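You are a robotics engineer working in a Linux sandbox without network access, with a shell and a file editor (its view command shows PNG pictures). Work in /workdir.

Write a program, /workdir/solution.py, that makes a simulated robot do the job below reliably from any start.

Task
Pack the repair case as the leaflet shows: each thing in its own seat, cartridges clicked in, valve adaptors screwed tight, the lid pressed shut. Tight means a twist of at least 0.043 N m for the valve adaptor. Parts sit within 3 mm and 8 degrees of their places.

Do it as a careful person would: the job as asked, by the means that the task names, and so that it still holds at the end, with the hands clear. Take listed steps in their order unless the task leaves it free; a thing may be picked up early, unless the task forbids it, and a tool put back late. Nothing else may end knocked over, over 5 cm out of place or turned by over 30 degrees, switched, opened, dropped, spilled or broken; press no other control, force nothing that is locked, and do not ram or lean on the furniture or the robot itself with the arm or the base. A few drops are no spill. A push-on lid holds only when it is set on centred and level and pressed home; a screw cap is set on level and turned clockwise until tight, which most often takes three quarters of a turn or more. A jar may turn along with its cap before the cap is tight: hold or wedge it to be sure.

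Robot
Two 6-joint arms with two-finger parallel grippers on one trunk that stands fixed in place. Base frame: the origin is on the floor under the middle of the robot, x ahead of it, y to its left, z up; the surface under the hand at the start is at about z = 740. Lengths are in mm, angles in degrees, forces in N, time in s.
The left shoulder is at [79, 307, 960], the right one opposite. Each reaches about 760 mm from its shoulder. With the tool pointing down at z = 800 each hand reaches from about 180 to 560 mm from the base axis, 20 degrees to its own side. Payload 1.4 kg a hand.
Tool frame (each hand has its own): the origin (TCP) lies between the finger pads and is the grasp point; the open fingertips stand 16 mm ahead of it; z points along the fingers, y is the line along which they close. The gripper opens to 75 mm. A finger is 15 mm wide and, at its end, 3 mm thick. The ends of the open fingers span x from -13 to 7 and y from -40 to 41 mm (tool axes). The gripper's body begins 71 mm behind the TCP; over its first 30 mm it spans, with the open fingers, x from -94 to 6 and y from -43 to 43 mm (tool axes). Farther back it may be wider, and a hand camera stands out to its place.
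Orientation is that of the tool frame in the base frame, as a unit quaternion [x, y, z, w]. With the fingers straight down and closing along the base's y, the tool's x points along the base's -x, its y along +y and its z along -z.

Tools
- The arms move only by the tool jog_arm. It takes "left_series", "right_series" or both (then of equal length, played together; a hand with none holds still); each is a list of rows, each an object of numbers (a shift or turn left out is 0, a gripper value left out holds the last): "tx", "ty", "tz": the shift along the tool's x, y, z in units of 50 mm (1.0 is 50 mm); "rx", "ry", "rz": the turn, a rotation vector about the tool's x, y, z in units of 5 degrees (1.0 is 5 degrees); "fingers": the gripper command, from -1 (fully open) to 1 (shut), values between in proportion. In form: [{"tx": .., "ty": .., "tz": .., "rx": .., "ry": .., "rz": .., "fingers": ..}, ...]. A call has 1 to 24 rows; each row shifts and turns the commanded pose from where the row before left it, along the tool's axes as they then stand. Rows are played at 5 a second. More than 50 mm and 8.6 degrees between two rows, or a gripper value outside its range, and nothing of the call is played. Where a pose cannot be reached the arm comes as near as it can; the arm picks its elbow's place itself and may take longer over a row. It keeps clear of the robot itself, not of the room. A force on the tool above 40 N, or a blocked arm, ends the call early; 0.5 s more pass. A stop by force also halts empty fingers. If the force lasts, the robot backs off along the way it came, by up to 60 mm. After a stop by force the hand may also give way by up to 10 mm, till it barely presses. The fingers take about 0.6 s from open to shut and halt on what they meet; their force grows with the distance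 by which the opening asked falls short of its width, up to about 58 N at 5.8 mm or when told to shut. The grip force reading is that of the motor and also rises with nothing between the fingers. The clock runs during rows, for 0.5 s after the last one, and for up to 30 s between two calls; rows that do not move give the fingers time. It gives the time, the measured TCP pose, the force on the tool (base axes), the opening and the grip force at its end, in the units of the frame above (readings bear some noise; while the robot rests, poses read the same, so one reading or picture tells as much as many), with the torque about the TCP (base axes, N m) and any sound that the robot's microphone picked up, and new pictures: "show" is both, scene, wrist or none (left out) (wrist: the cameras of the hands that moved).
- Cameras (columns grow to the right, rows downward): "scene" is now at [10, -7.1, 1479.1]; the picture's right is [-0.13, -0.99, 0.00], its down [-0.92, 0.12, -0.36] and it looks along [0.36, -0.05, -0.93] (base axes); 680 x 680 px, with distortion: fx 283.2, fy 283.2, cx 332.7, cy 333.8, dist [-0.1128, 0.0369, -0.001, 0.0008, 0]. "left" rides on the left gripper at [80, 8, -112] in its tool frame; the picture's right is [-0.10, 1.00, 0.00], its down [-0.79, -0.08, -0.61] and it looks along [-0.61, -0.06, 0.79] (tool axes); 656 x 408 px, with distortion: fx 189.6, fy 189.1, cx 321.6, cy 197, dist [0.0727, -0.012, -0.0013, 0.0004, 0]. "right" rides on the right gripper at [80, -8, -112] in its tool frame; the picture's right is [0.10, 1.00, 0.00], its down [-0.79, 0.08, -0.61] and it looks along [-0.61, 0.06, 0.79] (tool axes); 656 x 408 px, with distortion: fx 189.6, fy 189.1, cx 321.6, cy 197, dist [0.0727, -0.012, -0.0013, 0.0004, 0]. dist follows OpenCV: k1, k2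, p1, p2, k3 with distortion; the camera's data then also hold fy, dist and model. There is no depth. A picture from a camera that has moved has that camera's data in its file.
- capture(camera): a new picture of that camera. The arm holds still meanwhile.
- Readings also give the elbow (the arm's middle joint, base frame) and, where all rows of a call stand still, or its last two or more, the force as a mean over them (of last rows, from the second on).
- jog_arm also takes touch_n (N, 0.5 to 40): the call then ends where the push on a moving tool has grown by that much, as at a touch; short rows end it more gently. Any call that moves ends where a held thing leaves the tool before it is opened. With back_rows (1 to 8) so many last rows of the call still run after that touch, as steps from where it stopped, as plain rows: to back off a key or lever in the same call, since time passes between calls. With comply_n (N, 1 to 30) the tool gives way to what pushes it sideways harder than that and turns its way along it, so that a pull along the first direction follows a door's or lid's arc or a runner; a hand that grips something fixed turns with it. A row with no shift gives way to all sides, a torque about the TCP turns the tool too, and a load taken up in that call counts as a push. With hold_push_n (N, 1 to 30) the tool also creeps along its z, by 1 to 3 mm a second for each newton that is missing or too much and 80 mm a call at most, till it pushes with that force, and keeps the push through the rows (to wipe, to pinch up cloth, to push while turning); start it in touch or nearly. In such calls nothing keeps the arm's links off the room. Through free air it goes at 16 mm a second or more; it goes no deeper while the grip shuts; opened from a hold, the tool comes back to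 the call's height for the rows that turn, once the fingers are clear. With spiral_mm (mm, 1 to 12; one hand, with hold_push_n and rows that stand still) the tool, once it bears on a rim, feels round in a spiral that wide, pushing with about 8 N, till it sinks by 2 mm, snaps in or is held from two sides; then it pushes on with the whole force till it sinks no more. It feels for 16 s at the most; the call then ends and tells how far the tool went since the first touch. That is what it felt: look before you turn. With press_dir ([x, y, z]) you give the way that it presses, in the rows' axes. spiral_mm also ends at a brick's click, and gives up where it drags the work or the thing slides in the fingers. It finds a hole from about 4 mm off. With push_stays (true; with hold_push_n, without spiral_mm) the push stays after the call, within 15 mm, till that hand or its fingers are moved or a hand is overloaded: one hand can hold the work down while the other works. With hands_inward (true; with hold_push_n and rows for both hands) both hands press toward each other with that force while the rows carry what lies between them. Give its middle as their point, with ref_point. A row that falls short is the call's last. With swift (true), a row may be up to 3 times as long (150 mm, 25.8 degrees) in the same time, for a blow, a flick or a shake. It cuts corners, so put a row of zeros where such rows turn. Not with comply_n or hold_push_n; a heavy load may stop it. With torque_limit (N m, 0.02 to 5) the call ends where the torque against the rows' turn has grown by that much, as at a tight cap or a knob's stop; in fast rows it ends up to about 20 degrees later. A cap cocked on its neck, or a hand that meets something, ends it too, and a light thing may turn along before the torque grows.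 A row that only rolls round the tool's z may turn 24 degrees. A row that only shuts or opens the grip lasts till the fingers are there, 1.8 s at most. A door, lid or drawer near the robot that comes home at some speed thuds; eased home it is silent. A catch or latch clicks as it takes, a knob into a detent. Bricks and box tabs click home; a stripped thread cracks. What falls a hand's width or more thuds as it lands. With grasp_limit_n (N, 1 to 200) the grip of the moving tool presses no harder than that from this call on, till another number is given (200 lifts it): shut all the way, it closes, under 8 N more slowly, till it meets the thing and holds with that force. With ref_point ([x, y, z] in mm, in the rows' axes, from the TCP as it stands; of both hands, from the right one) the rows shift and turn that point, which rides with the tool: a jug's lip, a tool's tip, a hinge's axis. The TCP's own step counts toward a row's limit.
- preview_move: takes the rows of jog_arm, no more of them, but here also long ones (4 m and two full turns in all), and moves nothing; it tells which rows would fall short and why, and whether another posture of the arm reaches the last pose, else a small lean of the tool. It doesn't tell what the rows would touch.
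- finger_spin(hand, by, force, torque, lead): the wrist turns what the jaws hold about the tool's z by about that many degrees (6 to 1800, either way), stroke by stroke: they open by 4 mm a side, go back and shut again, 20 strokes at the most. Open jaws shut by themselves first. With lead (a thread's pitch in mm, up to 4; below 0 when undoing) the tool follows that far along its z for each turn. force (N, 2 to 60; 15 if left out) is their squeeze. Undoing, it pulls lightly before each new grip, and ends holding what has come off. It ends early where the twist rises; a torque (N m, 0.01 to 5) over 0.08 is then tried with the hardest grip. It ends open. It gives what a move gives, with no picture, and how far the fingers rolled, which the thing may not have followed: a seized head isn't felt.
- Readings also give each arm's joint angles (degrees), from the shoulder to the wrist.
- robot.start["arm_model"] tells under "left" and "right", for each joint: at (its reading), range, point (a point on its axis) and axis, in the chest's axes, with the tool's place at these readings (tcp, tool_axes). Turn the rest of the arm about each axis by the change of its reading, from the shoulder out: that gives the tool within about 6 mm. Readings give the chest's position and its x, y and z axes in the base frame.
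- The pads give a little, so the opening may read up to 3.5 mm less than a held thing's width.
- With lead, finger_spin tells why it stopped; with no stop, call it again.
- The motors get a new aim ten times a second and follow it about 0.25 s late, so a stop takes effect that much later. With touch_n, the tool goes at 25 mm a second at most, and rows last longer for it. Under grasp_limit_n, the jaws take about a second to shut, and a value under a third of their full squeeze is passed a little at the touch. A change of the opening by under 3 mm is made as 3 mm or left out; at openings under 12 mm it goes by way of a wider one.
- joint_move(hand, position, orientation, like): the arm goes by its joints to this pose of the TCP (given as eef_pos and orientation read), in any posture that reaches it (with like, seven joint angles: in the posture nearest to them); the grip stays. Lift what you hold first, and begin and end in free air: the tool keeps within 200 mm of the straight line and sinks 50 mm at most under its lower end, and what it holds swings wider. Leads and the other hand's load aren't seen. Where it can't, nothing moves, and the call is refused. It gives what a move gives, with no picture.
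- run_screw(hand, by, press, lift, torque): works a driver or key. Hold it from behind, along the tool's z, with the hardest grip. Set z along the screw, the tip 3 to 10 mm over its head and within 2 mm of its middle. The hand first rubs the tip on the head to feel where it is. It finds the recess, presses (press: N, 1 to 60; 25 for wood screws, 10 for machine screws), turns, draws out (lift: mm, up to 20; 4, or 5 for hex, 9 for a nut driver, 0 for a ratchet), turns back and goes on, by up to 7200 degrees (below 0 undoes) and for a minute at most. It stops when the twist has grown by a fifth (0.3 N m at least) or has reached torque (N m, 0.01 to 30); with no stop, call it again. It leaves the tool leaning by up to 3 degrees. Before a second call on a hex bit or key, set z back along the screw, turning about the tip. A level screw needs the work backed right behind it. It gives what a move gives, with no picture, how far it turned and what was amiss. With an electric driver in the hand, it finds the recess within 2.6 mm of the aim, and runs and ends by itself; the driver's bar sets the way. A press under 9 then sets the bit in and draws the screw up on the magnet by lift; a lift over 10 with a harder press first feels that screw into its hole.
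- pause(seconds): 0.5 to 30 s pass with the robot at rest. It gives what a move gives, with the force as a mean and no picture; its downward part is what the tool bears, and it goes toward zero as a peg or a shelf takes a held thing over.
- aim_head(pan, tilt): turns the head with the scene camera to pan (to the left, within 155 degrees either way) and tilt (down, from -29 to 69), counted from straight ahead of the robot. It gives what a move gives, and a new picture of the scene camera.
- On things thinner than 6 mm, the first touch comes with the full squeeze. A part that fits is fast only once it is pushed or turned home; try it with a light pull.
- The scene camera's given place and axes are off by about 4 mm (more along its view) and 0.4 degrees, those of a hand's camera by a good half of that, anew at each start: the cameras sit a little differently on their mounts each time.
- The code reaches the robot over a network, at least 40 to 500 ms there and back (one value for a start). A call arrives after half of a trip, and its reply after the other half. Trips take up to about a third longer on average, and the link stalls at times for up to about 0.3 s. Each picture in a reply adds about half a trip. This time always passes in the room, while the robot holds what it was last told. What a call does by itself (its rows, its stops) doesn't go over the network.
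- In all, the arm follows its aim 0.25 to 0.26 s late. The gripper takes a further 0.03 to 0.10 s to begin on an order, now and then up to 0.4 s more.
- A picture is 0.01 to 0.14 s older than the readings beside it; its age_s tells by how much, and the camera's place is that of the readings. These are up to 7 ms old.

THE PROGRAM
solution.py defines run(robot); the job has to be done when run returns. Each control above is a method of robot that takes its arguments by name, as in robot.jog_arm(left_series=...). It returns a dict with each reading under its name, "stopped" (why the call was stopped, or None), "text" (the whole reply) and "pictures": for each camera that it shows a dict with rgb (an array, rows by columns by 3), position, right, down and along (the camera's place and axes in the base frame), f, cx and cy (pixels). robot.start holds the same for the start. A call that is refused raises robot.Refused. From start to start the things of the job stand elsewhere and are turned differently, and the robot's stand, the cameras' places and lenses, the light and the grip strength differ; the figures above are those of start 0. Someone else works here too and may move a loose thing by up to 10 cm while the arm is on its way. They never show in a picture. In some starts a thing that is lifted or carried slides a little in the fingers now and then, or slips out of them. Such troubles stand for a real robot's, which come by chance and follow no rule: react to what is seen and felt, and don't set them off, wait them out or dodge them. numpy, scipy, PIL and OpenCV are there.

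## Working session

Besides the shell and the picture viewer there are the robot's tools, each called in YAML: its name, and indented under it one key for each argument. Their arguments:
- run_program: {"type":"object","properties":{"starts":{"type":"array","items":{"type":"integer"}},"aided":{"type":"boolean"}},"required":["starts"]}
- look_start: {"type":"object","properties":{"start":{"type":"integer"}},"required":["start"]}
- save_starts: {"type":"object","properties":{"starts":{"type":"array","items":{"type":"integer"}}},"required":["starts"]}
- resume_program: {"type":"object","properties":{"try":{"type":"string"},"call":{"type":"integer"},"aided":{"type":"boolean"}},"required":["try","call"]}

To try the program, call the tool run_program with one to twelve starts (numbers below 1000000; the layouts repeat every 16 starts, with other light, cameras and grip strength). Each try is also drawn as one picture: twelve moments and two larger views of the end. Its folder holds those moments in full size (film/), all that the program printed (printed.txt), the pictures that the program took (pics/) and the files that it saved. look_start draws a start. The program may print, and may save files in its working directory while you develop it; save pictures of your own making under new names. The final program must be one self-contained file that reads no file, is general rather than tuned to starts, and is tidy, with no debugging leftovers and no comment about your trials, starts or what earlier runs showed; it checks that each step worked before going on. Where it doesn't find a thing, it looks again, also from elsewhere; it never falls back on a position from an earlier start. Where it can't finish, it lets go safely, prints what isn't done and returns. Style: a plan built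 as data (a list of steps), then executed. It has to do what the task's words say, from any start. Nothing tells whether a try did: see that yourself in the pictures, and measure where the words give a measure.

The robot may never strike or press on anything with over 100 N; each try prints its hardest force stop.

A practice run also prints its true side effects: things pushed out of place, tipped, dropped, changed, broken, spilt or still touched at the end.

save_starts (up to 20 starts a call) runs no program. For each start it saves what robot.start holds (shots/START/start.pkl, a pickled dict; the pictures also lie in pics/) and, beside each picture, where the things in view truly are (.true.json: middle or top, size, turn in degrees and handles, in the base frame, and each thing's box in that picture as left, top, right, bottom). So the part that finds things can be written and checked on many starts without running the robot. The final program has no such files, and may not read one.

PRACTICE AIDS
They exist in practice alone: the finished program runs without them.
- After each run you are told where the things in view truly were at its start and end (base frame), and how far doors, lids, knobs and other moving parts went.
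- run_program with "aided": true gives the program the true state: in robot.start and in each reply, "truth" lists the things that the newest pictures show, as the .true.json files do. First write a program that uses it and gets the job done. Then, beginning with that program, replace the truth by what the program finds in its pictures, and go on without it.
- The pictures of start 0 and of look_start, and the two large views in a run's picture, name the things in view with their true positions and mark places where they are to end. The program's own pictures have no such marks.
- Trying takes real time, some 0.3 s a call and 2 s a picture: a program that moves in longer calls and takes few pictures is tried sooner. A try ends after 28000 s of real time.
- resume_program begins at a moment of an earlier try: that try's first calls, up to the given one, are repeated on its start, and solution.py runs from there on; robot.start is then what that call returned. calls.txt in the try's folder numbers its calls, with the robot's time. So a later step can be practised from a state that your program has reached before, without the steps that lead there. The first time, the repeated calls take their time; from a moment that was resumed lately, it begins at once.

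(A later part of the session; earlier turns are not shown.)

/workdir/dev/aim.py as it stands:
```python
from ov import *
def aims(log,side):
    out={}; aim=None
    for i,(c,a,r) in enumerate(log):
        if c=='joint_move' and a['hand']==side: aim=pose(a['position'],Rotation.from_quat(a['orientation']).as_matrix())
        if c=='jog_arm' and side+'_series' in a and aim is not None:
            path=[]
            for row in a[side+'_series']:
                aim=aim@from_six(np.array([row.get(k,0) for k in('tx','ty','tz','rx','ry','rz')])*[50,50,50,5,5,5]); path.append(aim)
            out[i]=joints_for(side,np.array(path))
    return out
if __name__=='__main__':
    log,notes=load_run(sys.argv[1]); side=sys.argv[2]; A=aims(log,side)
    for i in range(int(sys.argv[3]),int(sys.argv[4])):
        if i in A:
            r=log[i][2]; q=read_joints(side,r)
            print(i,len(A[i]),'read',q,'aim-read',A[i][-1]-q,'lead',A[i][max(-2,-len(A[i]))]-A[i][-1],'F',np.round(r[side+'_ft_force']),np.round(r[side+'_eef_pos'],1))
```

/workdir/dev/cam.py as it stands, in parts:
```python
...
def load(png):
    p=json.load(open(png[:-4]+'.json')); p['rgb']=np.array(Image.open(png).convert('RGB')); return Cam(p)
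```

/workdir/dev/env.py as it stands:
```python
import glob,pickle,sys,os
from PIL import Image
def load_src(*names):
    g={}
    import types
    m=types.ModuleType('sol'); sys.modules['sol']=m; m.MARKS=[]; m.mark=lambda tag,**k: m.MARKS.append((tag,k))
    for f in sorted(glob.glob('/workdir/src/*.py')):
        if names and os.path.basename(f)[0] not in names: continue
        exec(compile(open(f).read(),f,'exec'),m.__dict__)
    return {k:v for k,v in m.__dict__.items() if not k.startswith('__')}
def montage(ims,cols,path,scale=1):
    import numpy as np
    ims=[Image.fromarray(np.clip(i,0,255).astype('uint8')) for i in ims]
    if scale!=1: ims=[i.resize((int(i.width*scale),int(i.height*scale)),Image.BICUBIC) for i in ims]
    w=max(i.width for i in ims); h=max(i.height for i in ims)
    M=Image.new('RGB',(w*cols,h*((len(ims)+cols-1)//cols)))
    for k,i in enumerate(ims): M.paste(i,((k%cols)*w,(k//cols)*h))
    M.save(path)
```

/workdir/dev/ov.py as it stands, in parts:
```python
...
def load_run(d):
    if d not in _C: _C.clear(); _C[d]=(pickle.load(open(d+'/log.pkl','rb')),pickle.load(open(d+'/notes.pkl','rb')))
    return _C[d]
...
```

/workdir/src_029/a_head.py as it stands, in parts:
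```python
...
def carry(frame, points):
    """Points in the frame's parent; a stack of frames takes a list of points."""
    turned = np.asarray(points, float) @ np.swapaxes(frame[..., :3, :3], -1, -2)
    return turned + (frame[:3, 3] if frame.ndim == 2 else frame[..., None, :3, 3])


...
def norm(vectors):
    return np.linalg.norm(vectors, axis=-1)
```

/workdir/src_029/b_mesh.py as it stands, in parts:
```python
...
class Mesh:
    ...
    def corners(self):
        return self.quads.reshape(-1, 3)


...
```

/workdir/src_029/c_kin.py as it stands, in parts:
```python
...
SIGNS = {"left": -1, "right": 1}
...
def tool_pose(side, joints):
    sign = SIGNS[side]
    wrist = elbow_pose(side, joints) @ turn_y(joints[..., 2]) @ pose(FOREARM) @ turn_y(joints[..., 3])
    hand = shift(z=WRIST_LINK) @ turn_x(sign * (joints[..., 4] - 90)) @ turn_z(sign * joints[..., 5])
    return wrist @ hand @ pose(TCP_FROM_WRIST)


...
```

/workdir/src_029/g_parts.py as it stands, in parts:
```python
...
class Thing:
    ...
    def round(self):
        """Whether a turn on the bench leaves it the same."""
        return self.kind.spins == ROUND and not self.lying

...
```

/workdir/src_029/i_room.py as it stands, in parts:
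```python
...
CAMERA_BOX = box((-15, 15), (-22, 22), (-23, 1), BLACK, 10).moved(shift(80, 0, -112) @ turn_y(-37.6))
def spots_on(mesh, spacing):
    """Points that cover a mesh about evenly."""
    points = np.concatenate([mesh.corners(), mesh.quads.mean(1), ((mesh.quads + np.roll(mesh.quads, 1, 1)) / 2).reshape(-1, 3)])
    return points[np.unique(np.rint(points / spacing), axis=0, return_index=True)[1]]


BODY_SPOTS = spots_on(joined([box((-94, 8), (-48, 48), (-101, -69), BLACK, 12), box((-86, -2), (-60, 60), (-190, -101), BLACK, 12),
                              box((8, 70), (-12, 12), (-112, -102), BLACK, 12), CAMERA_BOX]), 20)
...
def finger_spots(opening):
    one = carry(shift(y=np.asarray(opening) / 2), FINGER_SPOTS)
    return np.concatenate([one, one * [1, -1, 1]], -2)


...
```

```bash
cd /workdir; sed -n 330,600p src/m_hands.py; cat src/n_plan.py
```

```text
        return carry(arm.load.pose(arm.tool), kind.underside)[:, 2] - BENCH_Z - kind.seats[0][2, 3] - kind.rim

    def still_held(self, arm, picture, leeway):
        """Whether the held thing sits in the fingers as it was measured. The lid sags in them, so its handle is measured anew."""
        load = arm.load
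        mark("held", side=arm.side, kind=load.thing.kind.name, found=load.pose(arm.tool), camera=picture.camera, case=self.bench.case, likeness=load.imprint.likeness(picture))
        if load.thing.kind is not LID:
            return load.imprint.fits(picture, leeway)
        guess = arm.tool @ inverse(load.measured_grasp)
        found, score = measured(picture, LID.mesh, guess, [3, 0.05, 3.5, 0.02, 0.02, 0.02], (2.5, *FINE), guess[:3, :3])
        mark("lid", score=score * 100, change=to_six(inverse(guess) @ found)[[0, 2, 4]])
        load.grasp = inverse(found) @ arm.tool
        return score > 0.6

    def line_up(self, arm, entry):
        """Bring the held thing to where the shoulder alone takes it to a pose in the case. Tells whether it has stayed in the fingers as it was."""
        load, kind = arm.load, arm.load.thing.kind
        for _ in range(8):
            if not (self.still_held(arm, self.sight_case(arm), int(kind.margin > 0)) or load.confirmed):
                return False
            target = self.bench.case @ entry
            heading = None if kind.spins == ROUND else yaw_of(target @ load.grasp, 1)
            change = arm.change_to(load.foot, target[:3, 3], heading)
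            landing = inverse(target) @ load.pose(arm.tool_at(arm.joints + change))
            uneven = np.abs(landing[2, :2]) @ kind.size[:2] > (10 if kind is LID else 2.5) or lean_of(landing) > 3
            over = (load.pose(arm.tool) - target)[2, 3]
            rough = uneven or self.gaps(arm).min() < 1.5 or not 0 < over < 20 or np.abs(change[3:5]).max() > 2.5
            mark("over", gap=self.gaps(arm).min(), change=change * [1, 1, 1, 4.2, 2.9, 1], lean=lean_of(landing), rough=rough)
            if rough:
                self.check(arm, arm.glide(arm.raised(target @ load.grasp, 10), 2.5))
            elif arm.trim(load.foot, target[:3, 3], heading, max(0.4, kind.margin / 3)) < 1.2 + 0.65 * kind.margin:
                return True
        raise Trouble(f"the {kind.name} cannot be brought over its seat")

    def way_in(self, arm, seat):
        """The seat, turned as suits the arm best, and the corner of it that a long thing enters first."""
        load, kind, terrain = arm.load, arm.load.thing.kind, self.bench.terrain(arm.load.thing)
        place, spins = self.bench.case @ seat, turn_z(np.array(kind.spins))
        cost = seat_costs(arm, kind, place, load.grasp, terrain, leeway=2.5)
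        if kind is ADAPTOR:
            cost -= np.minimum(stroke_steps(arm, place @ spins @ load.grasp, terrain), 10) / 2
        if np.isinf(cost).all():
            raise Trouble(f"the {kind.name} cannot get to its seat as it is held")
        seat = seat @ spins[cost.argmin()]
        corners = np.array([[1, 1, 0], [1, -1, 0], [-1, 1, 0], [-1, -1, 0]]) * any(kind.lean)
        tools = self.bench.case @ seat @ np.array([leaning(kind, corner, *kind.lean) for corner in corners]) @ load.grasp
        turn, joints = (self.bench.case @ seat)[:3, :3], arm.solve(tools)
        rises = [arm.wrist_turns(angles, load.spot(corner), turn @ corner)[1] for angles, corner in zip(joints, corners)]
        cramped = 20 * (corners @ seat[0, :3] > 0) if kind is LID else 6 * np.abs(np.add(rises, 0.1))
        return seat, corners[np.argmin(np.minimum(strain(arm, tools, terrain), 50) + cramped)]

    def lay_down(self, arm, seat, corner, leans, push):
        """Take the held thing through some leans about its low corner, which stays where it is and is pushed as given."""
        load, kind = arm.load, arm.load.thing.kind
        place = shift(*carry(arm.tool, load.spot(corner))[:2], BENCH_Z + seat[2, 3]) @ turn_z(yaw_of(load.pose(arm.tool)))
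        tools = place @ pose(-corner * kind.size / 2) @ np.array([leaning(kind, corner, *np.multiply(lean, kind.lean)) for lean in leans])
        self.check(arm, arm.follow(arm.solve(tools @ load.grasp), firmly=leans[-1] == (0, 0), bearing=(load.foot, push)))

    def slide_in(self, arm, seat, corner):
        """Stand the lid's low corner in the case, slide it to the end wall and then to the long wall, laying it down after each.
        It stops where the corner stands on something or has gone over a wall."""
        def beyond():
            return (carry(inverse(self.bench.case @ seat) @ arm.tool, load.spot(corner)) * corner - LID.size / 2)[:2]

        load, ways = arm.load, (self.bench.case @ seat)[:3, :2].T * corner[:2, None]
        self.check(arm, arm.sink(load.spot(corner), self.gaps(arm).min() - LID_HEADROOM, LID_HEADROOM + 6, firmly=True))
        mark("stood", gaps=[self.gaps(arm).min(), self.gaps(arm).max()], past=beyond(), corner=corner[:2])
        for way, leans in zip(ways, (LENGTHWISE_DOWN, CROSSWISE_DOWN)):
            if self.gaps(arm).min() > -4.5:
                return
            self.check(arm, arm.glide(pose(way * (LID.margin + LID_OVERSHOOT)) @ arm.tool, 2.5, bearing=(load.foot, [0, 0, -3])))
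            mark("slid", gaps=[self.gaps(arm).min(), self.gaps(arm).max()], past=beyond())
            if beyond().max() > 7:
                return
            self.lay_down(arm, seat, corner, leans, way - [0, 0, 4])
            mark("laid", gaps=[self.gaps(arm).min(), self.gaps(arm).max()], past=beyond())

    def lean_in(self, arm, seat, corner):
        """Dip the held thing's low corner into its seat, shove it against the two walls there, and lay the thing down from there."""
        load, kind = arm.load, arm.load.thing.kind
        spot, turn = load.spot(corner), (self.bench.case @ seat)[:3, :3]
        rise = arm.wrist_turns(arm.joints, spot, (kind.margin + 0.5) * turn @ corner)[1]
        dip = np.clip(0.7 * kind.rim + rise, 0.55 * kind.rim, 0.8 * kind.rim)
        self.check(arm, arm.sink(spot, self.gaps(arm).min() + dip))
        arm.trim(spot, carry(arm.tool, spot) - [0, 0, self.gaps(arm).min() + dip], aside=4, high=kind.rim / 5, tries=3)
        self.check(arm, arm.shove(spot, (kind.margin + 4) * turn @ corner))
        mark("shoved", depth=-self.gaps(arm).min(), past=(carry(inverse(self.bench.case @ seat), carry(arm.tool, spot)) * corner - kind.size / 2)[:2], corner=corner[:2])
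        self.lay_down(arm, seat, corner, LENGTHWISE_DOWN + CROSSWISE_DOWN, 0.8 * turn @ corner - [0, 0, 3])

    def insert(self, arm, seat, presses=()):
        """Bring the held thing over its seat by the hand's camera and lower it in, then press harder and harder till it snaps."""
        bench, load, kind = self.bench, arm.load, arm.load.thing.kind
        corner, refusals = None, 0
        for offset in SEARCH:
            arriving = corner is None
            if arriving:
                seat, corner = self.way_in(arm, seat)
            entry = shift(z=kind.rim) @ seat @ shift(*offset)
            if corner.any():
                entry = entry @ pose(-kind.margin * corner + [0, 0, LID_HEADROOM if kind is LID else -1]) @ turn_z(75 * sum(offset) / kind.size[0]) @ leaning(kind, corner, *kind.lean)
            if arriving:
                self.travel(arm, arm.raised(bench.case @ entry @ load.grasp, 22 if kind is LID else 15))
            if self.line_up(arm, entry):
                load.catch = seat if presses else None
                if corner.any():
                    (self.slide_in if kind is LID else self.lean_in)(arm, seat, corner)
                else:
                    first = min(kind.rim, 4.5)
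                    self.check(arm, arm.sink(load.foot, self.gaps(arm).min() + first, kind.rim - first + 1, firmly=True))
                if load.thing.seat is not None:
                    return
                picture = self.sight_case(arm)
                unmoved, gaps = self.still_held(arm, picture, 1), self.gaps(arm)
                mark("sunk", elbow=arm.joints[2], lean=lean_of(arm.tool @ DOWN), gaps=[gaps.min(), gaps.max()], off=to_six(inverse(bench.case @ seat) @ load.pose(arm.tool)))
                aside = norm((load.pose(arm.tool) - bench.case @ seat)[:2, 3])
                entered = gaps.mean() < -1.5 if kind is LID else gaps.max() < -0.6 * kind.rim and aside < 5 and (unmoved or kind.grip > 20)
                for force in presses if entered else ():
                    if load.thing.seat is None:
                        arm.press(PINCH, force)
                if entered and not presses:
                    load.thing.seat = seat
                    arm.deepen(-0.4 * np.clip(gaps.mean() + kind.rim + 0.3, -2.5, 2.5) * (kind is not ADAPTOR))
                if load.thing.seat is not None:
                    return
                refusals += entered + 2 * (gaps.min() > 4)
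                if unmoved and not entered and abs(gaps.min()) < 3.5 and not corner.any():
                    ray = load.thing.centre - picture.camera[:3, 3]
                    load.grasp = inverse(pose(-gaps.min() * ray / ray[2]) @ load.pose(arm.tool)) @ arm.tool
                arm.sink(load.foot, min(self.gaps(arm).min(), 0) - (18 if corner.any() else 11))
                if refusals > 2:
                    break
                if unmoved and arm.in_step:
                    continue
            self.travel(arm, load.measured_at)
            self.sight_load(arm)
            corner = None
        raise Trouble(f"the {kind.name} does not go into its seat")

    def check_packed(self, arm, thing):
        """See, from two heights if need be, that a thing that was let go sits in its seat."""
        for _ in range(2):
            picture = self.sight_case(arm).without(self.bench.meshes(thing), 0)
            backdrop = self.bench.backdrop(picture, *self.bench.things)
            found, score = measured(picture, thing.kind.mesh, thing.pose, [3, 3, 3, 0.05, 0.05, 0.01], FINE, backdrop=backdrop)
            mark("packed", side=arm.side, kind=thing.kind.name, camera=picture.camera, tool=arm.tool, case=self.bench.case, found=found, score=score, off=(inverse(thing.pose) @ found)[:3, 3])
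            ray = thing.centre - picture.camera[:3, 3]
            aside = norm(np.cross((found - thing.pose)[:3, 3], ray)) / norm(ray)
            if score > 0.28 and aside < 2.8 and stands_out(picture, thing.kind.mesh, found, backdrop):
                return
            self.travel(arm, shift(z=30) @ arm.tool)
        self.bench.things.remove(thing)
        raise Trouble(f"the {thing.kind.name} does not sit in its seat")

    def close_on_case(self, arm, grasp, opening, force):
        """Close the fingers on something that is fast to the case, at a tool pose in the case's frame."""
        arm.open_to(opening)
        self.travel(arm, shift(z=24) @ self.bench.case @ grasp, 34)
        for _ in range(3):
            self.sight_case(arm)
            goal = carry(self.bench.case @ grasp, PINCH)
            if norm((carry(arm.tool, PINCH) - goal)[:2]) < 4.5:
                break
            self.check(arm, arm.glide(shift(z=22) @ self.bench.case @ grasp))
        self.check(arm, arm.glide(self.bench.case @ grasp, 3))
        if carry(arm.tool, PINCH)[2] > goal[2] + 3.5:
            arm.sink(PINCH, -3)
            arm.trim(PINCH, goal, aside=1, tries=3)
            arm.sink(PINCH, carry(arm.tool, PINCH)[2] - goal[2])
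        arm.trim(PINCH, goal, aside=2.2, high=1.8, tries=3)
        arm.shut(force)
        mark("closed", opening=arm.opening, off=carry(arm.tool, PINCH) - goal)

    def draw_back(self, arm, height=HOVER):
        """Open the fingers a little and lift them clear."""
        arm.open_to(arm.opening + 9)
        arm.lift(height, 3)

    def drag_case(self, arm, grasp, goal):
        """Pinch the case's wall and slide the case to a goal."""
        bench = self.bench
        self.close_on_case(arm, grasp, 15, 45)
        if not 0.3 < arm.opening < 6:
            raise Trouble("the fingers missed the case's wall")
        for legs in range(math.ceil(norm((goal - bench.case)[:3, 3]) / 80), 0, -1):
            end = between(bench.case, goal, 1 / legs)
            way = (end - bench.case)[:3, 3]
            self.check(arm, arm.glide(end @ grasp, 6, bearing=(inverse(grasp)[:3, 3], CASE_FRICTION * way / (norm(way) + 3))))
            heading = turn_z(yaw_of(arm.tool @ inverse(grasp)))
            bench.move_case(shift(*carry(arm.tool, PINCH)[:2], BENCH_Z) @ heading @ shift(*-carry(grasp, PINCH)[:2]))
            mark("dragged", short=to_six(inverse(bench.case) @ end)[[0, 1, 5]])
            self.sight_case(arm)
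        self.draw_back(arm)

    def draw_in(self, pull, thing):
        """Set a fingertip on a thing and slide it along. Tells whether it was where it was thought."""
        arm, before = pull.arm, thing.centre
        arm.open_to(pull.opening)
        self.travel(arm, pose(-0.25 * (pull.tool[:3, 2] * [100, 100, 0] - [0, 0, 160])) @ pull.tool)
        sightings = [self.sight_thing(arm, thing, True)]
        if norm(thing.centre - before) > 35:
            return False
        for height in (16, 9):
            self.check(arm, arm.glide(arm.raised(pose(thing.centre - before) @ pull.tool, height)))
            sightings.append(self.sight_thing(arm, thing, False))
            centre = meeting_point(sightings, thing.centre[2], 6, thing.kind.span)
            rise = np.array([0, 0, thing.centre[2] - centre[2]])
            arm.correct(pose(rise))
            sightings = [(eye + rise, point + rise) for eye, point in sightings]
            thing.pose = pose(centre + rise - thing.centre) @ thing.pose
            mark("pin", rise=rise[2], joints=arm.joints)
        goal = carry(pose(thing.centre - before) @ pull.tool, pull.tip)
        arm.trim(pull.tip, goal, aside=1.5)
        arm.touch_down(pull.tip, carry(arm.tool, pull.tip)[2] - goal[2])
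        mark("rest", off=carry(arm.tool, pull.tip) - goal, side=arm.side, kind=thing.kind.name, camera=arm.look().camera, found=thing.pose, score=1)
        start = arm.tool
        for share in np.linspace(0, 1, 1 + round(norm(pull.way) / 43))[1:]:
            self.check(arm, arm.in_step and arm.glide(pose(share * pull.way) @ start, 4, bearing=(pull.tip, [0, 0, -5])))
            if arm.tip_height < thing.kind.size.min() / 2:
                break
        thing.pose = pose(share * pull.way) @ thing.pose
        mark("pulled", share=share, off=carry(arm.tool, pull.tip) - goal - share * pull.way, side=arm.side, kind=thing.kind.name, camera=arm.look().camera, found=thing.pose, score=1)
        arm.lift(HOVER)
        return True

    def twist(self, arm, thing, angle):
        """Turn the held adaptor clockwise. Tells whether the twist has grown to that of a tight one."""
        spot, before = carry(inverse(arm.tool), thing.pose[:3, 3]) * [1, 0, 1], yaw_of(arm.tool)
        axis, angles = pose(carry(arm.tool, spot)), np.linspace(0, angle, 1 + math.ceil(angle / 6))[1:]
        tools = shift(z=-THREAD_PITCH * angles / 360) @ axis @ turn_z(-angles) @ inverse(axis) @ arm.tool
        played = arm.follow(arm.solve(tools), bearing=(spot, [0, 0, -1.5]), torque_limit=TIGHT_TWIST)
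        thing.turns += ((before - yaw_of(arm.tool) + 30) % 360 - 30) / 360
        mark("twist", turns=thing.turns, stopped=str(arm.reply["stopped"])[:45], tips=arm.tip_height, moment=arm.reply[arm.side + "_moment"][2] * 100)
        return not played and "torque grew" in str(arm.reply["stopped"])

    def screw_tight(self, thing):
        """Turn an adaptor on its stud, stroke by stroke, till its twist has grown at two strokes running."""
        spins, stops, misses = turn_z(np.array(ROUND)), 0, 0
        while stops < (2 if thing.turns > USUAL_TURNS else 4):
            terrain, holder = self.bench.terrain(thing), next((arm for arm in self.arms if arm.load), None)
            if holder:
                axis = pose(thing.centre)
                arm, holder.load = holder, None
                arm.relax()
                steps = stroke_steps(arm, axis @ spins @ inverse(axis) @ arm.tool, terrain)[0]
            else:
                tips = ADAPTOR.tips - THREAD_PITCH * thing.turns
                grasps = thing.seat @ shift(z=tips + 15) @ spins @ DOWN @ shift(-PINCH[0])
                runs = np.array([stroke_steps(arm, self.bench.case @ grasps, terrain) for arm in self.arms])
                which, start = np.unravel_index(runs.argmax(), runs.shape)
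                arm, steps = self.arms[which], runs.max()
                if steps < 2:
                    raise Trouble("no hand has room to turn the valve adaptor")
                self.close_on_case(arm, grasps[start], ADAPTOR.width + 12, 25)
            if not 0.7 * ADAPTOR.width < arm.opening < ADAPTOR.width + 2:
                self.draw_back(arm)
                self.check_packed(arm, thing)
                misses += 1
                if misses > 5:
                    raise Trouble("the fingers keep missing the valve adaptor on its stud")
                continue
            stops = (stops + 1) * (steps > 0 and self.twist(arm, thing, steps * ROUND[1]))
            self.draw_back(arm, 14)
            if thing.turns > MOST_TURNS:
                raise Trouble("the valve adaptor does not get tight")
        if thing.turns < FEWEST_TURNS:
            raise Trouble("the valve adaptor jams on its stud")


# ---------------------------------------------------------------- the job

ATTEMPTS = 6
PRESSES = (12, 20, 27, 33, 38)


class Packer:
    """The steps of the job, each of which may be begun again after a trouble."""

    def __init__(self, robot):
        self.hands = Hands(robot)
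        self.bench, self.arms = self.hands.bench, self.hands.arms
        self.shunned, self.last_grasp, self.misjudged = [], None, []

    def look_round(self):
        picture = self.hands.head_picture()
        self.bench.survey(picture)
        doubtful = self.bench.update(picture)
        self.hands.calibrate()
        self.hands.seek(doubtful)

    def bring_case_near(self):
        bench, goal = self.bench, place_for_case(self.bench)
        way = np.vstack([carry(between(bench.case, goal, share), CASE_SPOTS * [1.05, 1.08, 1]) for share in np.linspace(0.2, 1, 5)])
        mark("goal", change=to_six(inverse(bench.case) @ goal)[[0, 1, 5]], place=goal[:2, 3])
        for _ in range(4):
            if norm(to_six(inverse(bench.case) @ goal) * [1, 1, 1, 1, 1, 2.5]) < 18:
                return
            self.clear(way, None, goal)
            self.hands.drag_case(*plan_drag(self.arms, bench, goal))
        raise Trouble("the case does not come near")

    def clear(self, points, spared, case):
        """Move the things aside that are in the way of some points."""
        for _ in range(12):
            things = [thing for thing in self.bench.in_the_way(points) if thing is not spared]
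            if not things:
                return
            moves = [(self.plan(thing, case @ thing.kind.seats[0], kept_free=points), thing) for thing in things]
            move, thing = min(moves, key=lambda each: each[0].cost if each[0] else np.inf)
            if move is None:
                self.draw_near(thing, spared)
            else:
                self.make(move, thing)
        raise Trouble("things stay in the way")

    def plan(self, thing, place, kept_free=(), terrain=None):
        """A thing's next move toward a place, or aside if some points are to be kept free."""
        bench = self.bench
        terrain = terrain or bench.terrain(thing)
        seating = seating_costs(self.arms, thing.kind, place, Terrain(bench.fixtures, []) if len(kept_free) else terrain)
        seating = np.minimum(seating, 40) if len(kept_free) else seating
        rests = bench.free_rests(thing, terrain, place[:3, 3], kept_free)
        return plan_move(self.arms, thing, place, seating, terrain, rests, self.shunned, aside=len(kept_free) > 0 or thing.astray)

    def make(self, move, thing):
        """Make a move. Tells whether the thing is now held, ready for its seat."""
        mark("plan", kind=thing.kind.name, cost=move.cost, side=move.arm.side, direct=move.leave is None, tilt=lean_of(move.take @ DOWN))
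        self.last_grasp = move.arm, move.take
        if thing.astray:
            self.hands.pick_out(move.arm, thing, move.take)
            self.hands.set_down(move.arm, move.leave, move.rest)
            self.hands.take_stock()
        elif not self.hands.take(move.arm, thing, move.take, finely=move.leave is None):
            self.shunned += [self.last_grasp] * (thing in self.misjudged)
            self.misjudged.append(thing)
        elif move.leave is not None:
            self.hands.set_down(move.arm, move.leave, move.rest)
        return move.arm.load is not None

    def draw_near(self, thing, spared=None):
        """Slide a thing that no hand can take toward where one can. Others are moved for it, unless it is itself moved for one."""
        pulls = [pull for pull in (plan_pull(arm, self.bench, thing, np.inf if spared else 4.5) for arm in self.arms) if pull]
        if not pulls:
            raise Trouble(f"the {thing.kind.name} is out of reach")
        pull = min(pulls, key=lambda each: each.cost)
        mark("pull", kind=thing.kind.name, cost=pull.cost, side=pull.arm.side, tilt=lean_of(pull.tool @ DOWN), way=pull.way[:2], elbow=pull.arm.solve(pull.tool)[2])
        self.clear(pull.sweep(thing), thing, self.bench.case)
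        if self.hands.draw_in(pull, thing):
            self.hands.take_stock()

    def make_way(self, thing, place):
        """Deal with what keeps a thing from its seat: the case's place, its neighbours or its own place."""
        bench = self.bench
        bare = bench.terrain(*bench.loose())
        if np.isinf(seating_costs(self.arms, thing.kind, place, bare)).all():
            return self.bring_case_near()
        move = self.plan(thing, place, terrain=bare)
        points = carry(move.take, np.vstack([BODY_SPOTS, finger_spots(thing.kind.width + 12)])) if move else ()
        if move and any(other is not thing for other in bench.in_the_way(points)):
            return self.clear(points, thing, bench.case)
        return self.draw_near(thing)

    def fetch(self, kind, seat):
        """Get a thing of a kind into a hand, held as its seat asks. Returns the arm."""
        bench = self.bench
        for _ in range(12):
            if not bench.loose(kind):
                raise Trouble(f"the {kind.name} does not show")
            moves = [(self.plan(thing, bench.case @ seat), thing) for thing in bench.loose(kind)]
            move, thing = min(moves, key=lambda each: each[0].cost if each[0] else 1000 + reaches(each[1].centre).min())
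            if move is None:
                self.make_way(thing, bench.case @ seat)
            elif self.make(move, thing):
                return move.arm
        raise Trouble(f"the {kind.name} does not come to hand")

    def packed(self, kind, seat):
        return next((thing for thing in self.bench.packed() if thing.kind is kind and norm((thing.seat - seat)[:2, 3]) < 1), None)

    def lay(self, name, number, presses=()):
        kind = KINDS[name]
        if not self.packed(kind, kind.seats[number]):
            arm = self.fetch(kind, kind.seats[number])
            self.hands.insert(arm, kind.seats[number], presses)
            thing = self.hands.let_go(arm)
            if not presses:
                self.hands.check_packed(arm, thing)

    def click_in(self, name, number):
        self.lay(name, number, PRESSES)

    def screw_on(self, name, number):
        kind, seat = KINDS[name], KINDS[name].seats[number]
        if not self.packed(kind, seat):
            self.hands.insert(self.fetch(kind, seat), seat)
        self.hands.screw_tight(self.packed(kind, seat))

    def stand_clear(self):
        self.hands.head_picture()

    def put_by(self, arm):
        """Set the held thing down where that is easiest: where it lay, or on a free place."""
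        load, kind, terrain = arm.load, arm.load.thing.kind, self.bench.terrain(arm.load.thing)
        rests = np.array([load.origin, *self.bench.free_rests(load.thing, terrain, load.origin[:3, 3])])
        tools = rests[:, None] @ turn_z(np.array(kind.spins)) @ load.grasp
        cost = rated(arm, grounded(tools, kind.width, kind.ledge), kind.width_for(load.grasp) + 12, terrain, 1)[0]
        rest, spin = np.unravel_index((cost + norm((rests - load.origin)[:, None, :2, 3]) / 100).argmin(), cost.shape)
        self.hands.set_down(arm, tools[rest, spin], rests[rest])

    def let_go_safely(self):
        """Set down what a hand holds, and open the hands."""
        for arm in self.arms:
            load = arm.load
            if load and load.thing.seat is None and arm.opening > 0.6 * load.opening:
                try:
                    self.put_by(arm)
                except Trouble as trouble:
                    print(f"While setting down the {load.thing.kind.name}: {trouble}")
            arm.load = None
            if not arm.parked:
                self.hands.draw_back(arm)

    def recover(self, step):
        """Free the hands, and see anew where things are."""
        self.shunned += [self.last_grasp] * bool(self.last_grasp)
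        self.let_go_safely()
        for arm in self.arms:
            arm.local_frames.clear()
        if step.action is not Packer.look_round:
            self.hands.take_stock()

    def carry_out(self, step):
        """Do a step, beginning again after each trouble. Tells whether it got done."""
        self.shunned, self.last_grasp, self.misjudged = [], None, []
        mark("begin", kind=step.text)
        for attempt in range(ATTEMPTS):
            try:
                if attempt:
                    self.recover(step)
                step.action(self, *step.arguments)
                return True
            except Trouble as trouble:
                mark("trouble", why=str(trouble))
                print(f"{step.text}: {trouble}")
        return False


@dataclass
class Step:
    text: str
    action: object
    arguments: tuple = ()


def steps_for(verb, action, *names):
    """One step for each seat of the named kinds."""
    return [Step(f"{verb} {name}" + f" {number + 1}" * (len(KINDS[name].seats) > 1), action, (name, number))
            for name in names for number in range(len(KINDS[name].seats))]


PLAN = [
    Step("look round", Packer.look_round),
    Step("bring the case near", Packer.bring_case_near),
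    *steps_for("lay in", Packer.lay, "green lever", "yellow lever", "blue lever"),
    *steps_for("click in", Packer.click_in, "cartridge"),
    *steps_for("lay in", Packer.lay, "spoke key", "patch tin", "rim tape", "brake pad"),
    *steps_for("screw on", Packer.screw_on, "valve adaptor"),
    *steps_for("stand in", Packer.lay, "lamp cell", "inflator head", "chalk", "glue pot"),
    *steps_for("press on", Packer.click_in, "lid"),
    Step("stand clear", Packer.stand_clear),
]


def run(robot):
    packer = Packer(robot)
    for number, step in enumerate(PLAN):
        if not packer.carry_out(step):
            packer.let_go_safely()
            print("Not done: " + ", ".join(left.text for left in PLAN[number:]))
            return
    print("The case is packed and shut.")
```

```bash
cd /workdir/dev; cat wm.py; python3 wm.py ../runs/02[4-9]* ../runs/03* 2>&1 | cut -c1-230 | tail -70
```

```text
from aim import *
import re,glob
np.set_printoptions(linewidth=220,suppress=True,precision=0)
OUT=[]
for d in sys.argv[1:]:
    try: log,notes=load_run(d)
    except Exception as e: print(d,'no'); continue
    A={s:aims(log,s) for s in SIGNS}
    for i,(c,a,r) in enumerate(log):
        if c!='jog_arm' or not isinstance(r,dict): continue
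        m=re.search(r'(left|right) hand out of reach.*',r['text'])
        if not m or 'would meet' not in r['text']: continue
        side=m.group(1)
        if i not in A[side]: continue
        rows=re.findall(r'row (\d+): the arm would meet ([^;]*); short by ([\d.]+) mm',r['text'])
        n=int(rows[0][0]); T=tool_pose(side,A[side][i]); t=T[n-1]; op=r[side+'_width']
        OUT.append((d,i,side,T,n,op,float(rows[0][2]),read_joints(side,r)))
        f=carry(t,finger_spots(op)); b=carry(t,BODY_SPOTS)
        def near(p):
            s=(p[:,2]>780)&(p[:,2]<900)&(abs(p[:,1])<470)
            return p[s][p[s][:,0].argmin()] if s.any() else None
        print(d[-11:],i,side,'row',n,'/',len(T),rows[0][1][-8:],rows[0][2],'aim',t[:3,3],'prev',T[max(n-2,0)][:3,3],'z',t[:3,2].round(2).tolist(),'xhead %.0f'%yaw_of(t),'op %.0f'%op,'finger',near(f),'body',near(b))
pickle.dump(OUT,open('/tmp/wm.pkl','wb'))
/024_start7 905 left row 4 / 9 t's body 4.0 aim [165. 494. 756.] prev [166. 497. 758.] z [0.02, 0.05, -1.0] xhead -79 op 42 finger None body [154. 469. 866.]
/024_start7 1086 right row 3 / 10 t's body 15.0 aim [164.  18. 863.] prev [164.  18. 883.] z [-0.25, 0.01, -0.97] xhead 180 op 42 finger [153.  -5. 852.] body None
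/024_start7 1095 left row 3 / 10 t's body 17.0 aim [159.  -1. 863.] prev [157.  -3. 884.] z [-0.25, -0.04, -0.97] xhead 175 op 43 finger [147. -25. 853.] body None
/024_start7 1105 right row 3 / 10 t's body 12.0 aim [164.  18. 863.] prev [164.  18. 883.] z [-0.25, 0.01, -0.97] xhead 180 op 42 finger [153.  -5. 852.] body None
/024_start7 1114 left row 3 / 10 t's body 16.0 aim [159.  -1. 863.] prev [157.  -3. 884.] z [-0.25, -0.04, -0.97] xhead 175 op 43 finger [147. -25. 853.] body None
/024_start7 1124 right row 4 / 11 t's body 17.0 aim [163.  18. 861.] prev [164.  18. 881.] z [-0.25, 0.01, -0.97] xhead 180 op 42 finger [153.  -5. 850.] body None
/024_start7 1133 left row 3 / 10 t's body 15.0 aim [159.  -1. 863.] prev [157.  -3. 884.] z [-0.25, -0.04, -0.97] xhead 175 op 42 finger [147. -24. 853.] body None
/024_start7 1142 left row 10 / 17 t's body 23.0 aim [170. 404. 849.] prev [172. 402. 872.] z [-0.22, -0.04, -0.98] xhead -169 op 36 finger [157. 422. 837.] body [257. 458. 898.]
/024_start7 1150 left row 13 / 21 t's body 6.0 aim [176. 398. 870.] prev [179. 401. 899.] z [-0.21, 0.09, -0.97] xhead 160 op 36 finger [160. 383. 858.] body None
/024_start7 1158 left row 9 / 17 t's body 4.0 aim [172. 402. 871.] prev [177. 407. 900.] z [-0.22, -0.03, -0.98] xhead -171 op 36 finger [160. 420. 860.] body None
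/024_start7 1166 left row 13 / 21 t's body 5.0 aim [176. 398. 870.] prev [179. 402. 899.] z [-0.21, 0.09, -0.97] xhead 160 op 36 finger [160. 383. 858.] body None
/024_start7 1174 left row 13 / 20 t's body 17.0 aim [172. 400. 854.] prev [175. 398. 882.] z [-0.58, 0.02, -0.82] xhead 175 op 50 finger [157. 374. 848.] body [230. 349. 897.]
/024_start7 1182 left row 10 / 17 t's body 23.0 aim [170. 404. 849.] prev [172. 402. 872.] z [-0.22, -0.04, -0.98] xhead -169 op 36 finger [157. 422. 837.] body [257. 458. 898.]
028_start23 1012 right row 12 / 19 t's body 18.0 aim [174.  19. 854.] prev [174.  20. 877.] z [-0.25, 0.01, -0.97] xhead 179 op 42 finger [164.  -4. 842.] body [270. -30. 900.]
028_start23 1133 right row 7 / 10 t's body 4.0 aim [170.  13. 793.] prev [174.  12. 808.] z [-0.12, 0.02, -0.99] xhead 179 op 42 finger [162.  35. 780.] body [143.   0. 898.]
028_start23 1182 left row 14 / 20 t's body 7.0 aim [179. 401. 831.] prev [180. 401. 853.] z [-0.47, 0.02, -0.88] xhead 175 op 50 finger [165. 375. 822.] body [211. 352. 891.]
028_start23 1190 left row 13 / 20 t's body 7.0 aim [180. 401. 853.] prev [182. 398. 881.] z [-0.47, 0.02, -0.88] xhead 175 op 50 finger [165. 375. 845.] body [251. 348. 892.]
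028_start23 1198 left row 14 / 20 t's body 22.0 aim [179. 401. 830.] prev [180. 401. 853.] z [-0.47, 0.02, -0.88] xhead 175 op 50 finger [165. 375. 822.] body [211. 352. 890.]
028_start23 1206 left row 14 / 20 t's body 8.0 aim [179. 401. 830.] prev [180. 401. 853.] z [-0.47, 0.02, -0.88] xhead 175 op 50 finger [165. 375. 822.] body [211. 352. 891.]
028_start23 1214 left row 14 / 20 t's body 13.0 aim [179. 401. 830.] prev [180. 401. 853.] z [-0.47, 0.02, -0.88] xhead 175 op 50 finger [165. 375. 822.] body [211. 352. 890.]
028_start23 1222 left row 13 / 20 t's body 16.0 aim [180. 401. 853.] prev [182. 398. 880.] z [-0.47, 0.02, -0.88] xhead 175 op 50 finger [165. 375. 844.] body [251. 348. 892.]
030_start30 959 right row 23 / 24 t's body 19.0 aim [299. 154. 861.] prev [300. 155. 886.] z [0.69, 0.45, -0.56] xhead -154 op 14 finger [243. 145. 889.] body [154.  82. 864.]
031_start34 1166 left row 6 / 9 t's body 4.0 aim [ 312. -137.  749.] prev [ 313. -141.  759.] z [0.51, 0.03, -0.86] xhead -1 op 11 finger [ 257. -117.  785.] body [141. -81. 870.]
032_start40 977 left row 10 / 13 t's body 7.0 aim [ 241. -144.  749.] prev [ 243. -148.  759.] z [0.0, 0.04, -1.0] xhead -149 op 11 finger [ 223. -128.  788.] body [ 148. -188.  873.]
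032_start40 1010 left row 10 / 13 t's body 8.0 aim [ 242. -141.  748.] prev [ 244. -144.  758.] z [0.02, 0.05, -1.0] xhead -150 op 11 finger [ 224. -128.  807.] body [ 146. -185.  870.]
032_start40 1039 left row 10 / 13 t's body 10.0 aim [ 239. -143.  749.] prev [ 241. -146.  759.] z [0.01, 0.04, -1.0] xhead -150 op 11 finger [ 221. -127.  788.] body [ 145. -187.  872.]
032_start40 1072 left row 10 / 13 t's body 10.0 aim [ 239. -139.  747.] prev [ 241. -142.  756.] z [0.01, 0.06, -1.0] xhead -150 op 11 finger [ 221. -123.  786.] body [ 145. -185.  870.]
032_start40 1110 left row 10 / 13 t's body 9.0 aim [ 239. -146.  750.] prev [ 241. -150.  759.] z [0.01, 0.03, -1.0] xhead -150 op 11 finger [ 221. -129.  788.] body [ 144. -188.  873.]
032_start40 1141 left row 10 / 13 t's body 9.0 aim [ 241. -142.  750.] prev [ 243. -146.  759.] z [0.02, 0.04, -1.0] xhead -150 op 11 finger [ 223. -126.  788.] body [ 146. -186.  872.]
```

```bash
cd /workdir/dev; cat aim.py | head -40; cat > dk.py <<'E'
from aim import *
import re
np.set_printoptions(linewidth=220,suppress=True,precision=0)
CAM=spots_on(CAMERA_BOX,6); BOD=BODY_SPOTS[BODY_SPOTS[:,0]<20]
def dist(p):
    d=np.maximum(np.stack([p[...,0]-165,np.abs(p[...,1])-440,np.abs(p[...,2]-825)-30],-1),-1e9)
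    out=norm(np.maximum(d,0))+np.minimum(d.max(-1),0)
    return out
for d in sys.argv[1:]:
    try: log,notes=load_run(d)
    except Exception as e: print(d,'no'); continue
    A={s:aims(log,s) for s in SIGNS}
    for i,(c,a,r) in enumerate(log):
        if c!='jog_arm' or not isinstance(r,dict): continue
        for side in SIGNS:
            if side+'_series' not in a or i not in A[side]: continue
            T=tool_pose(side,A[side][i])
            rows=re.findall(r'row (\d+): the arm would meet ([^;]*); short by ([\d.]+) mm',r['text'])
            op=r[side+'_width']
            if T[:,0,3].min()>330: continue
            D=np.array([dist(carry(T,s)).min(-1) for s in (CAM,BOD,finger_spots(op))])
            if rows:
                n=int(rows[0][0])-1
                p=carry(T[n],CAM); p=p[dist(p).argmin()]
                print(d[-11:],i,side,'MET',D[:,n],'prev',D[:,max(n-1,0)],rows[0][2],p)
            elif D.min()<9:
                n=D.min(0).argmin(); s=(CAM,BOD,finger_spots(op))[D[:,n].argmin()]; p=carry(T[n],s); p=p[dist(p).argmin()]
                print(d[-11:],i,side,'ok ',D[:,n],p)
E
python3 dk.py ../runs/028_start23 ../runs/029* ../runs/03* 2>&1 | cut -c1-200 | tail -120
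```

```text
from ov import *
def aims(log,side):
    out={}; aim=None
    for i,(c,a,r) in enumerate(log):
        if c=='joint_move' and a['hand']==side: aim=pose(a['position'],Rotation.from_quat(a['orientation']).as_matrix())
        if c=='jog_arm' and side+'_series' in a and aim is not None:
            path=[]
            for row in a[side+'_series']:
                aim=aim@from_six(np.array([row.get(k,0) for k in('tx','ty','tz','rx','ry','rz')])*[50,50,50,5,5,5]); path.append(aim)
            out[i]=joints_for(side,np.array(path))
    return out
if __name__=='__main__':
    log,notes=load_run(sys.argv[1]); side=sys.argv[2]; A=aims(log,side)
    for i in range(int(sys.argv[3]),int(sys.argv[4])):
        if i in A:
            r=log[i][2]; q=read_joints(side,r)
            print(i,len(A[i]),'read',q,'aim-read',A[i][-1]-q,'lead',A[i][max(-2,-len(A[i]))]-A[i][-1],'F',np.round(r[side+'_ft_force']),np.round(r[side+'_eef_pos'],1))
028_start23 1124 left ok  [38. 25.  8.] [172. -24. 790.]
028_start23 1125 left ok  [81. 48.  6.] [171. -21. 802.]
028_start23 1126 left ok  [81. 48.  6.] [171. -26. 802.]
028_start23 1127 left ok  [123.  75.   6.] [171. -27. 845.]
028_start23 1133 right MET [49. 17.  1.] prev [64. 28.  0.] 4.0 [ 91.  -9. 904.]
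028_start23 1134 right ok  [56. 25.  5.] [170. -15. 794.]
028_start23 1135 right ok  [97. 59.  5.] [170. -12. 829.]
028_start23 1136 right ok  [105.  66.   5.] [170. -15. 836.]
028_start23 1143 left ok  [58. 28.  3.] [168. -32. 797.]
028_start23 1144 left ok  [64. 36.  6.] [171. -31. 795.]
028_start23 1145 left ok  [64. 36.  6.] [169. -34. 791.]
028_start23 1146 left ok  [105.  64.   5.] [170. -34. 832.]
028_start23 1182 left MET [108.  58.  -0.] prev [131.  75.   0.] 7.0 [148. 428. 963.]
028_start23 1183 left ok  [70. 44.  7.] [171. 365. 792.]
028_start23 1184 left ok  [110.  61.   2.] [167. 369. 825.]
028_start23 1185 left ok  [110.  61.   2.] [167. 369. 825.]
028_start23 1190 left MET [130.  75.   0.] prev [158.  98.  14.] 7.0 [149. 428. 985.]
028_start23 1191 left ok  [70. 44.  7.] [171. 365. 792.]
028_start23 1192 left ok  [110.  61.   2.] [167. 368. 825.]
028_start23 1193 left ok  [110.  61.   2.] [167. 368. 825.]
028_start23 1198 left MET [108.  58.  -0.] prev [130.  74.   1.] 22.0 [148. 428. 963.]
028_start23 1199 left ok  [70. 44.  7.] [171. 365. 792.]
028_start23 1200 left ok  [111.  61.   1.] [166. 368. 826.]
028_start23 1201 left ok  [111.  61.   1.] [166. 368. 826.]
028_start23 1206 left MET [108.  58.  -0.] prev [130.  74.   1.] 8.0 [148. 428. 963.]
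028_start23 1207 left ok  [70. 44.  7.] [171. 365. 792.]
028_start23 1208 left ok  [110.  61.   1.] [166. 368. 825.]
028_start23 1209 left ok  [110.  61.   1.] [166. 368. 825.]
028_start23 1214 left MET [107.  58.  -0.] prev [130.  74.   0.] 13.0 [148. 428. 962.]
028_start23 1215 left ok  [70. 44.  7.] [171. 365. 792.]
028_start23 1216 left ok  [111.  61.   1.] [166. 368. 826.]
028_start23 1217 left ok  [111.  61.   1.] [166. 368. 826.]
028_start23 1222 left MET [130.  74.   0.] prev [158.  98.  14.] 16.0 [149. 428. 985.]
028_start23 1223 left ok  [70. 44.  6.] [171. 365. 792.]
028_start23 1224 left ok  [111.  61.   1.] [166. 368. 826.]
028_start23 1225 left ok  [111.  61.   1.] [166. 368. 826.]
029_start27 438 left ok  [-5. 72. 84.] [160. -83. 848.]
029_start27 797 right ok  [11.  7. 12.] [161. 117. 862.]
029_start27 798 right ok  [10. -2. 13.] [163. 109. 840.]
029_start29 395 left ok  [  6.  93. 114.] [170. -95. 858.]
029_start29 397 left ok  [ -1.  88. 108.] [164. -92. 854.]
029_start39 166 right ok  [23.  5.  4.] [ 169. -439.  809.]
029_start39 169 right ok  [31.  5.  1.] [ 166. -440.  807.]
029_start39 170 right ok  [27.  8.  7.] [ 171. -442.  819.]
029_start39 171 right ok  [27.  8.  7.] [ 171. -442.  819.]
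029_start39 172 right ok  [27.  8. 18.] [ 171. -446.  840.]
029_start39 237 right ok  [34.  2.  3.] [ 167. -346.  833.]
029_start39 238 right ok  [39.  7.  8.] [ 172. -348.  838.]
029_start39 239 right ok  [39.  7.  8.] [ 172. -348.  838.]
029_start39 243 right ok  [37.  6.  7.] [ 171. -350.  835.]
029_start39 244 right ok  [38.  7.  9.] [ 172. -351.  837.]
029_start39 245 right ok  [38.  7. 23.] [ 172. -351.  837.]
029_start39 348 left ok  [ 7. 80. 76.] [172. 368. 856.]
029_start39 375 left ok  [ 7. 86. 98.] [169. 444. 859.]
029_start39 389 left ok  [  5.  86. 101.] [169.  97. 858.]
029_start39 390 left ok  [  4.  85. 100.] [169.  97. 857.]
029_start39 391 left ok  [  4.  85. 100.] [168.  98. 856.]
029_start39 392 left ok  [ 3. 84. 99.] [168.  98. 855.]
029_start39 393 left ok  [  8.  87. 102.] [170. 100. 862.]
029_start39 394 left ok  [-3. 78. 92.] [162. 111. 852.]
029_start39 403 left ok  [ 6. 26. 31.] [164. 339. 861.]
029_start39 404 left ok  [ 7. 30. 36.] [155. 324. 862.]
029_start39 405 left ok  [ 7. 30. 36.] [155. 324. 862.]
029_start39 803 left ok  [ 6. 43. 51.] [132. 413. 861.]
029_start39 861 right ok  [47. 18.  2.] [166.  56. 794.]
029_start39 862 right ok  [28. 16.  3.] [168.  54. 794.]
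029_start39 863 right ok  [30. 20.  7.] [172.  55. 796.]
029_start39 864 right ok  [30. 20.  7.] [172.  55. 796.]
029_start39 932 right ok  [ 3. 49. 92.] [168. -22. 801.]
029_start39 933 right ok  [ 7. 57. 96.] [172. -21. 809.]
029_start39 937 right ok  [ 5. 50. 96.] [170. -20. 801.]
029_start39 938 right ok  [  9.  58. 100.] [174. -19. 809.]
029_start39 939 right ok  [ 9. 58. 98.] [174. -19. 809.]
029_start39 947 left ok  [ 0. 45. 88.] [165. -31. 800.]
029_start39 948 left ok  [ 5. 55. 92.] [170. -33. 810.]
029_start39 954 left ok  [ 5. 34. 89.] [170. -27. 794.]
029_start39 993 right ok  [ 6. 66. 74.] [168. -17. 861.]
029_start39 1039 left ok  [ 1. 65. 73.] [156. -18. 856.]
030_start30 786 right ok  [ 6. 44. 83.] [171.  51. 805.]
030_start30 787 right ok  [22.  8. 87.] [168.  86. 862.]
030_start30 959 right MET [-13.  68.  85.] prev [ 7. 87. 98.] 19.0 [152.  87. 842.]
030_start30 960 right ok  [-10.  57.  84.] [155.  83. 845.]
030_start31 346 right ok  [ 7. 90. 92.] [ 171. -387.  859.]
030_start58 382 left ok  [20. 24.  8.] [173. 433. 792.]
030_start58 385 left ok  [37. 24.  8.] [173. 430. 803.]
030_start58 424 left ok  [ 8. 88. 98.] [171. -33. 861.]
030_start58 463 left ok  [ 1. 85. 94.] [ 166. -103.  856.]
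030_start58 845 left ok  [  5.  63. 108.] [170.  66. 799.]
030_start58 936 left ok  [ 2. 61. 75.] [ 167. -205.  855.]
030_start58 963 left ok  [ 0. 78. 83.] [ 165. -154.  855.]
031_start32 70 left ok  [  4.  54. 105.] [169.  20. 797.]
031_start32 71 left ok  [ 1. 45. 99.] [165.  32. 794.]
031_start32 72 left ok  [  3.  54. 105.] [168.  25. 794.]
031_start32 73 left ok  [ 3. 52. 99.] [168.  27. 797.]
031_start32 74 left ok  [  2.  75. 100.] [167.  27. 832.]
031_start34 1165 left ok  [154.   2.  66.] [162. -89. 857.]
031_start34 1166 left MET [147.  -8.  71.] prev [150.  -0.  70.] 4.0 [ 309. -164.  886.]
031_start34 1167 left ok  [158.   3.  70.] [166. -88. 858.]
031_start34 1168 left ok  [158.   3.  70.] [166. -88. 858.]
031_start35 103 left ok  [ 7. 61. 55.] [165.  50. 862.]
031_start35 392 right ok  [ 2. 42. 28.] [164. 158. 857.]
031_start35 919 left ok  [-6. 37. 41.] [ 159. -188.  848.]
032_start38 190 left ok  [  7.  95. 117.] [171. 130. 858.]
032_start38 191 left ok  [ -3.  84. 109.] [162. 130. 844.]
032_start40 96 right ok  [ 1. 84. 90.] [166.  60. 855.]
032_start40 464 right ok  [ 8. 75. 94.] [172. -71. 859.]
032_start40 496 left ok  [ 8. 85. 98.] [173. -24. 859.]
032_start40 498 left ok  [-5. 69. 87.] [159. -52. 850.]
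032_start40 672 right ok  [22.  8. 35.] [ 173. -383.  855.]
032_start40 977 left MET [-5. 47. 59.] prev [ 4. 48. 60.] 7.0 [ 160. -191.  850.]
032_start40 1010 left MET [-8. 46. 59.] prev [ 1. 47. 60.] 8.0 [ 154. -180.  847.]
032_start40 1039 left MET [-6. 45. 57.] prev [ 3. 46. 58.] 10.0 [ 157. -189.  849.]
032_start40 1072 left MET [-9. 45. 57.] prev [-0. 46. 58.] 10.0 [ 153. -179.  846.]
032_start40 1110 left MET [-5. 45. 56.] prev [ 4. 46. 58.] 9.0 [ 157. -191.  850.]
032_start40 1141 left MET [-6. 46. 58.] prev [ 3. 47. 60.] 9.0 [ 159. -188.  848.]
032_start40 1179 left ok  [ 1. 62. 73.] [ 166. -149.  851.]
032_start41 556 right ok  [127.   6.  62.] [ 170. -396.  858.]
032_start41 557 right ok  [129.   9.  64.] [ 171. -397.  862.]
032_start41 558 right ok  [129.   9.  64.] [ 171. -397.  862.]
032_start41 559 right ok  [129.   9.  77.] [ 171. -397.  862.]
```

```bash
cd /workdir/dev; cat > rs.py <<'E'
from ov import *
import glob,pickle
R=[]
for d in sorted(glob.glob('../runs/02[89]*')+glob.glob('../runs/03*')):
    notes=pickle.load(open(d+'/notes.pkl','rb'))
    for k,n in enumerate(notes):
        if n[1]=='touch':
            nxt=[m for m in notes[k+1:k+6] if m[1] in('shut','trouble')]
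            R.append((abs(n[2]['rise']),d[-11:],n[0],round(n[2]['rise'],1),round(n[2]['elbow']),round(n[2]['lean']),[(m[1],m[2].get('why',m[2].get('opening'))) for m in nxt][:2]))
R.sort(reverse=True)
print(len(R),np.percentile([r[0] for r in R],[50,90,95,99]))
for r in R[:16]: print(r[1:])
C=CAMERA_BOX.corners(); print(BODY_SPOTS[BODY_SPOTS[:,0]>55].round(0)); print(C.min(0),C.max(0))
E
python3 rs.py
```

```text
Traceback (most recent call last):
  File "/workdir/dev/rs.py", line 11, in <module>
    print(len(R),np.percentile([r[0] for r in R],[50,90,95,99]))
                 ~~~~~~~~~~~~~^^^^^^^^^^^^^^^^^^^^^^^^^^^^^^^^^
IndexError: index -1 is out of bounds for axis 0 with size 0
```

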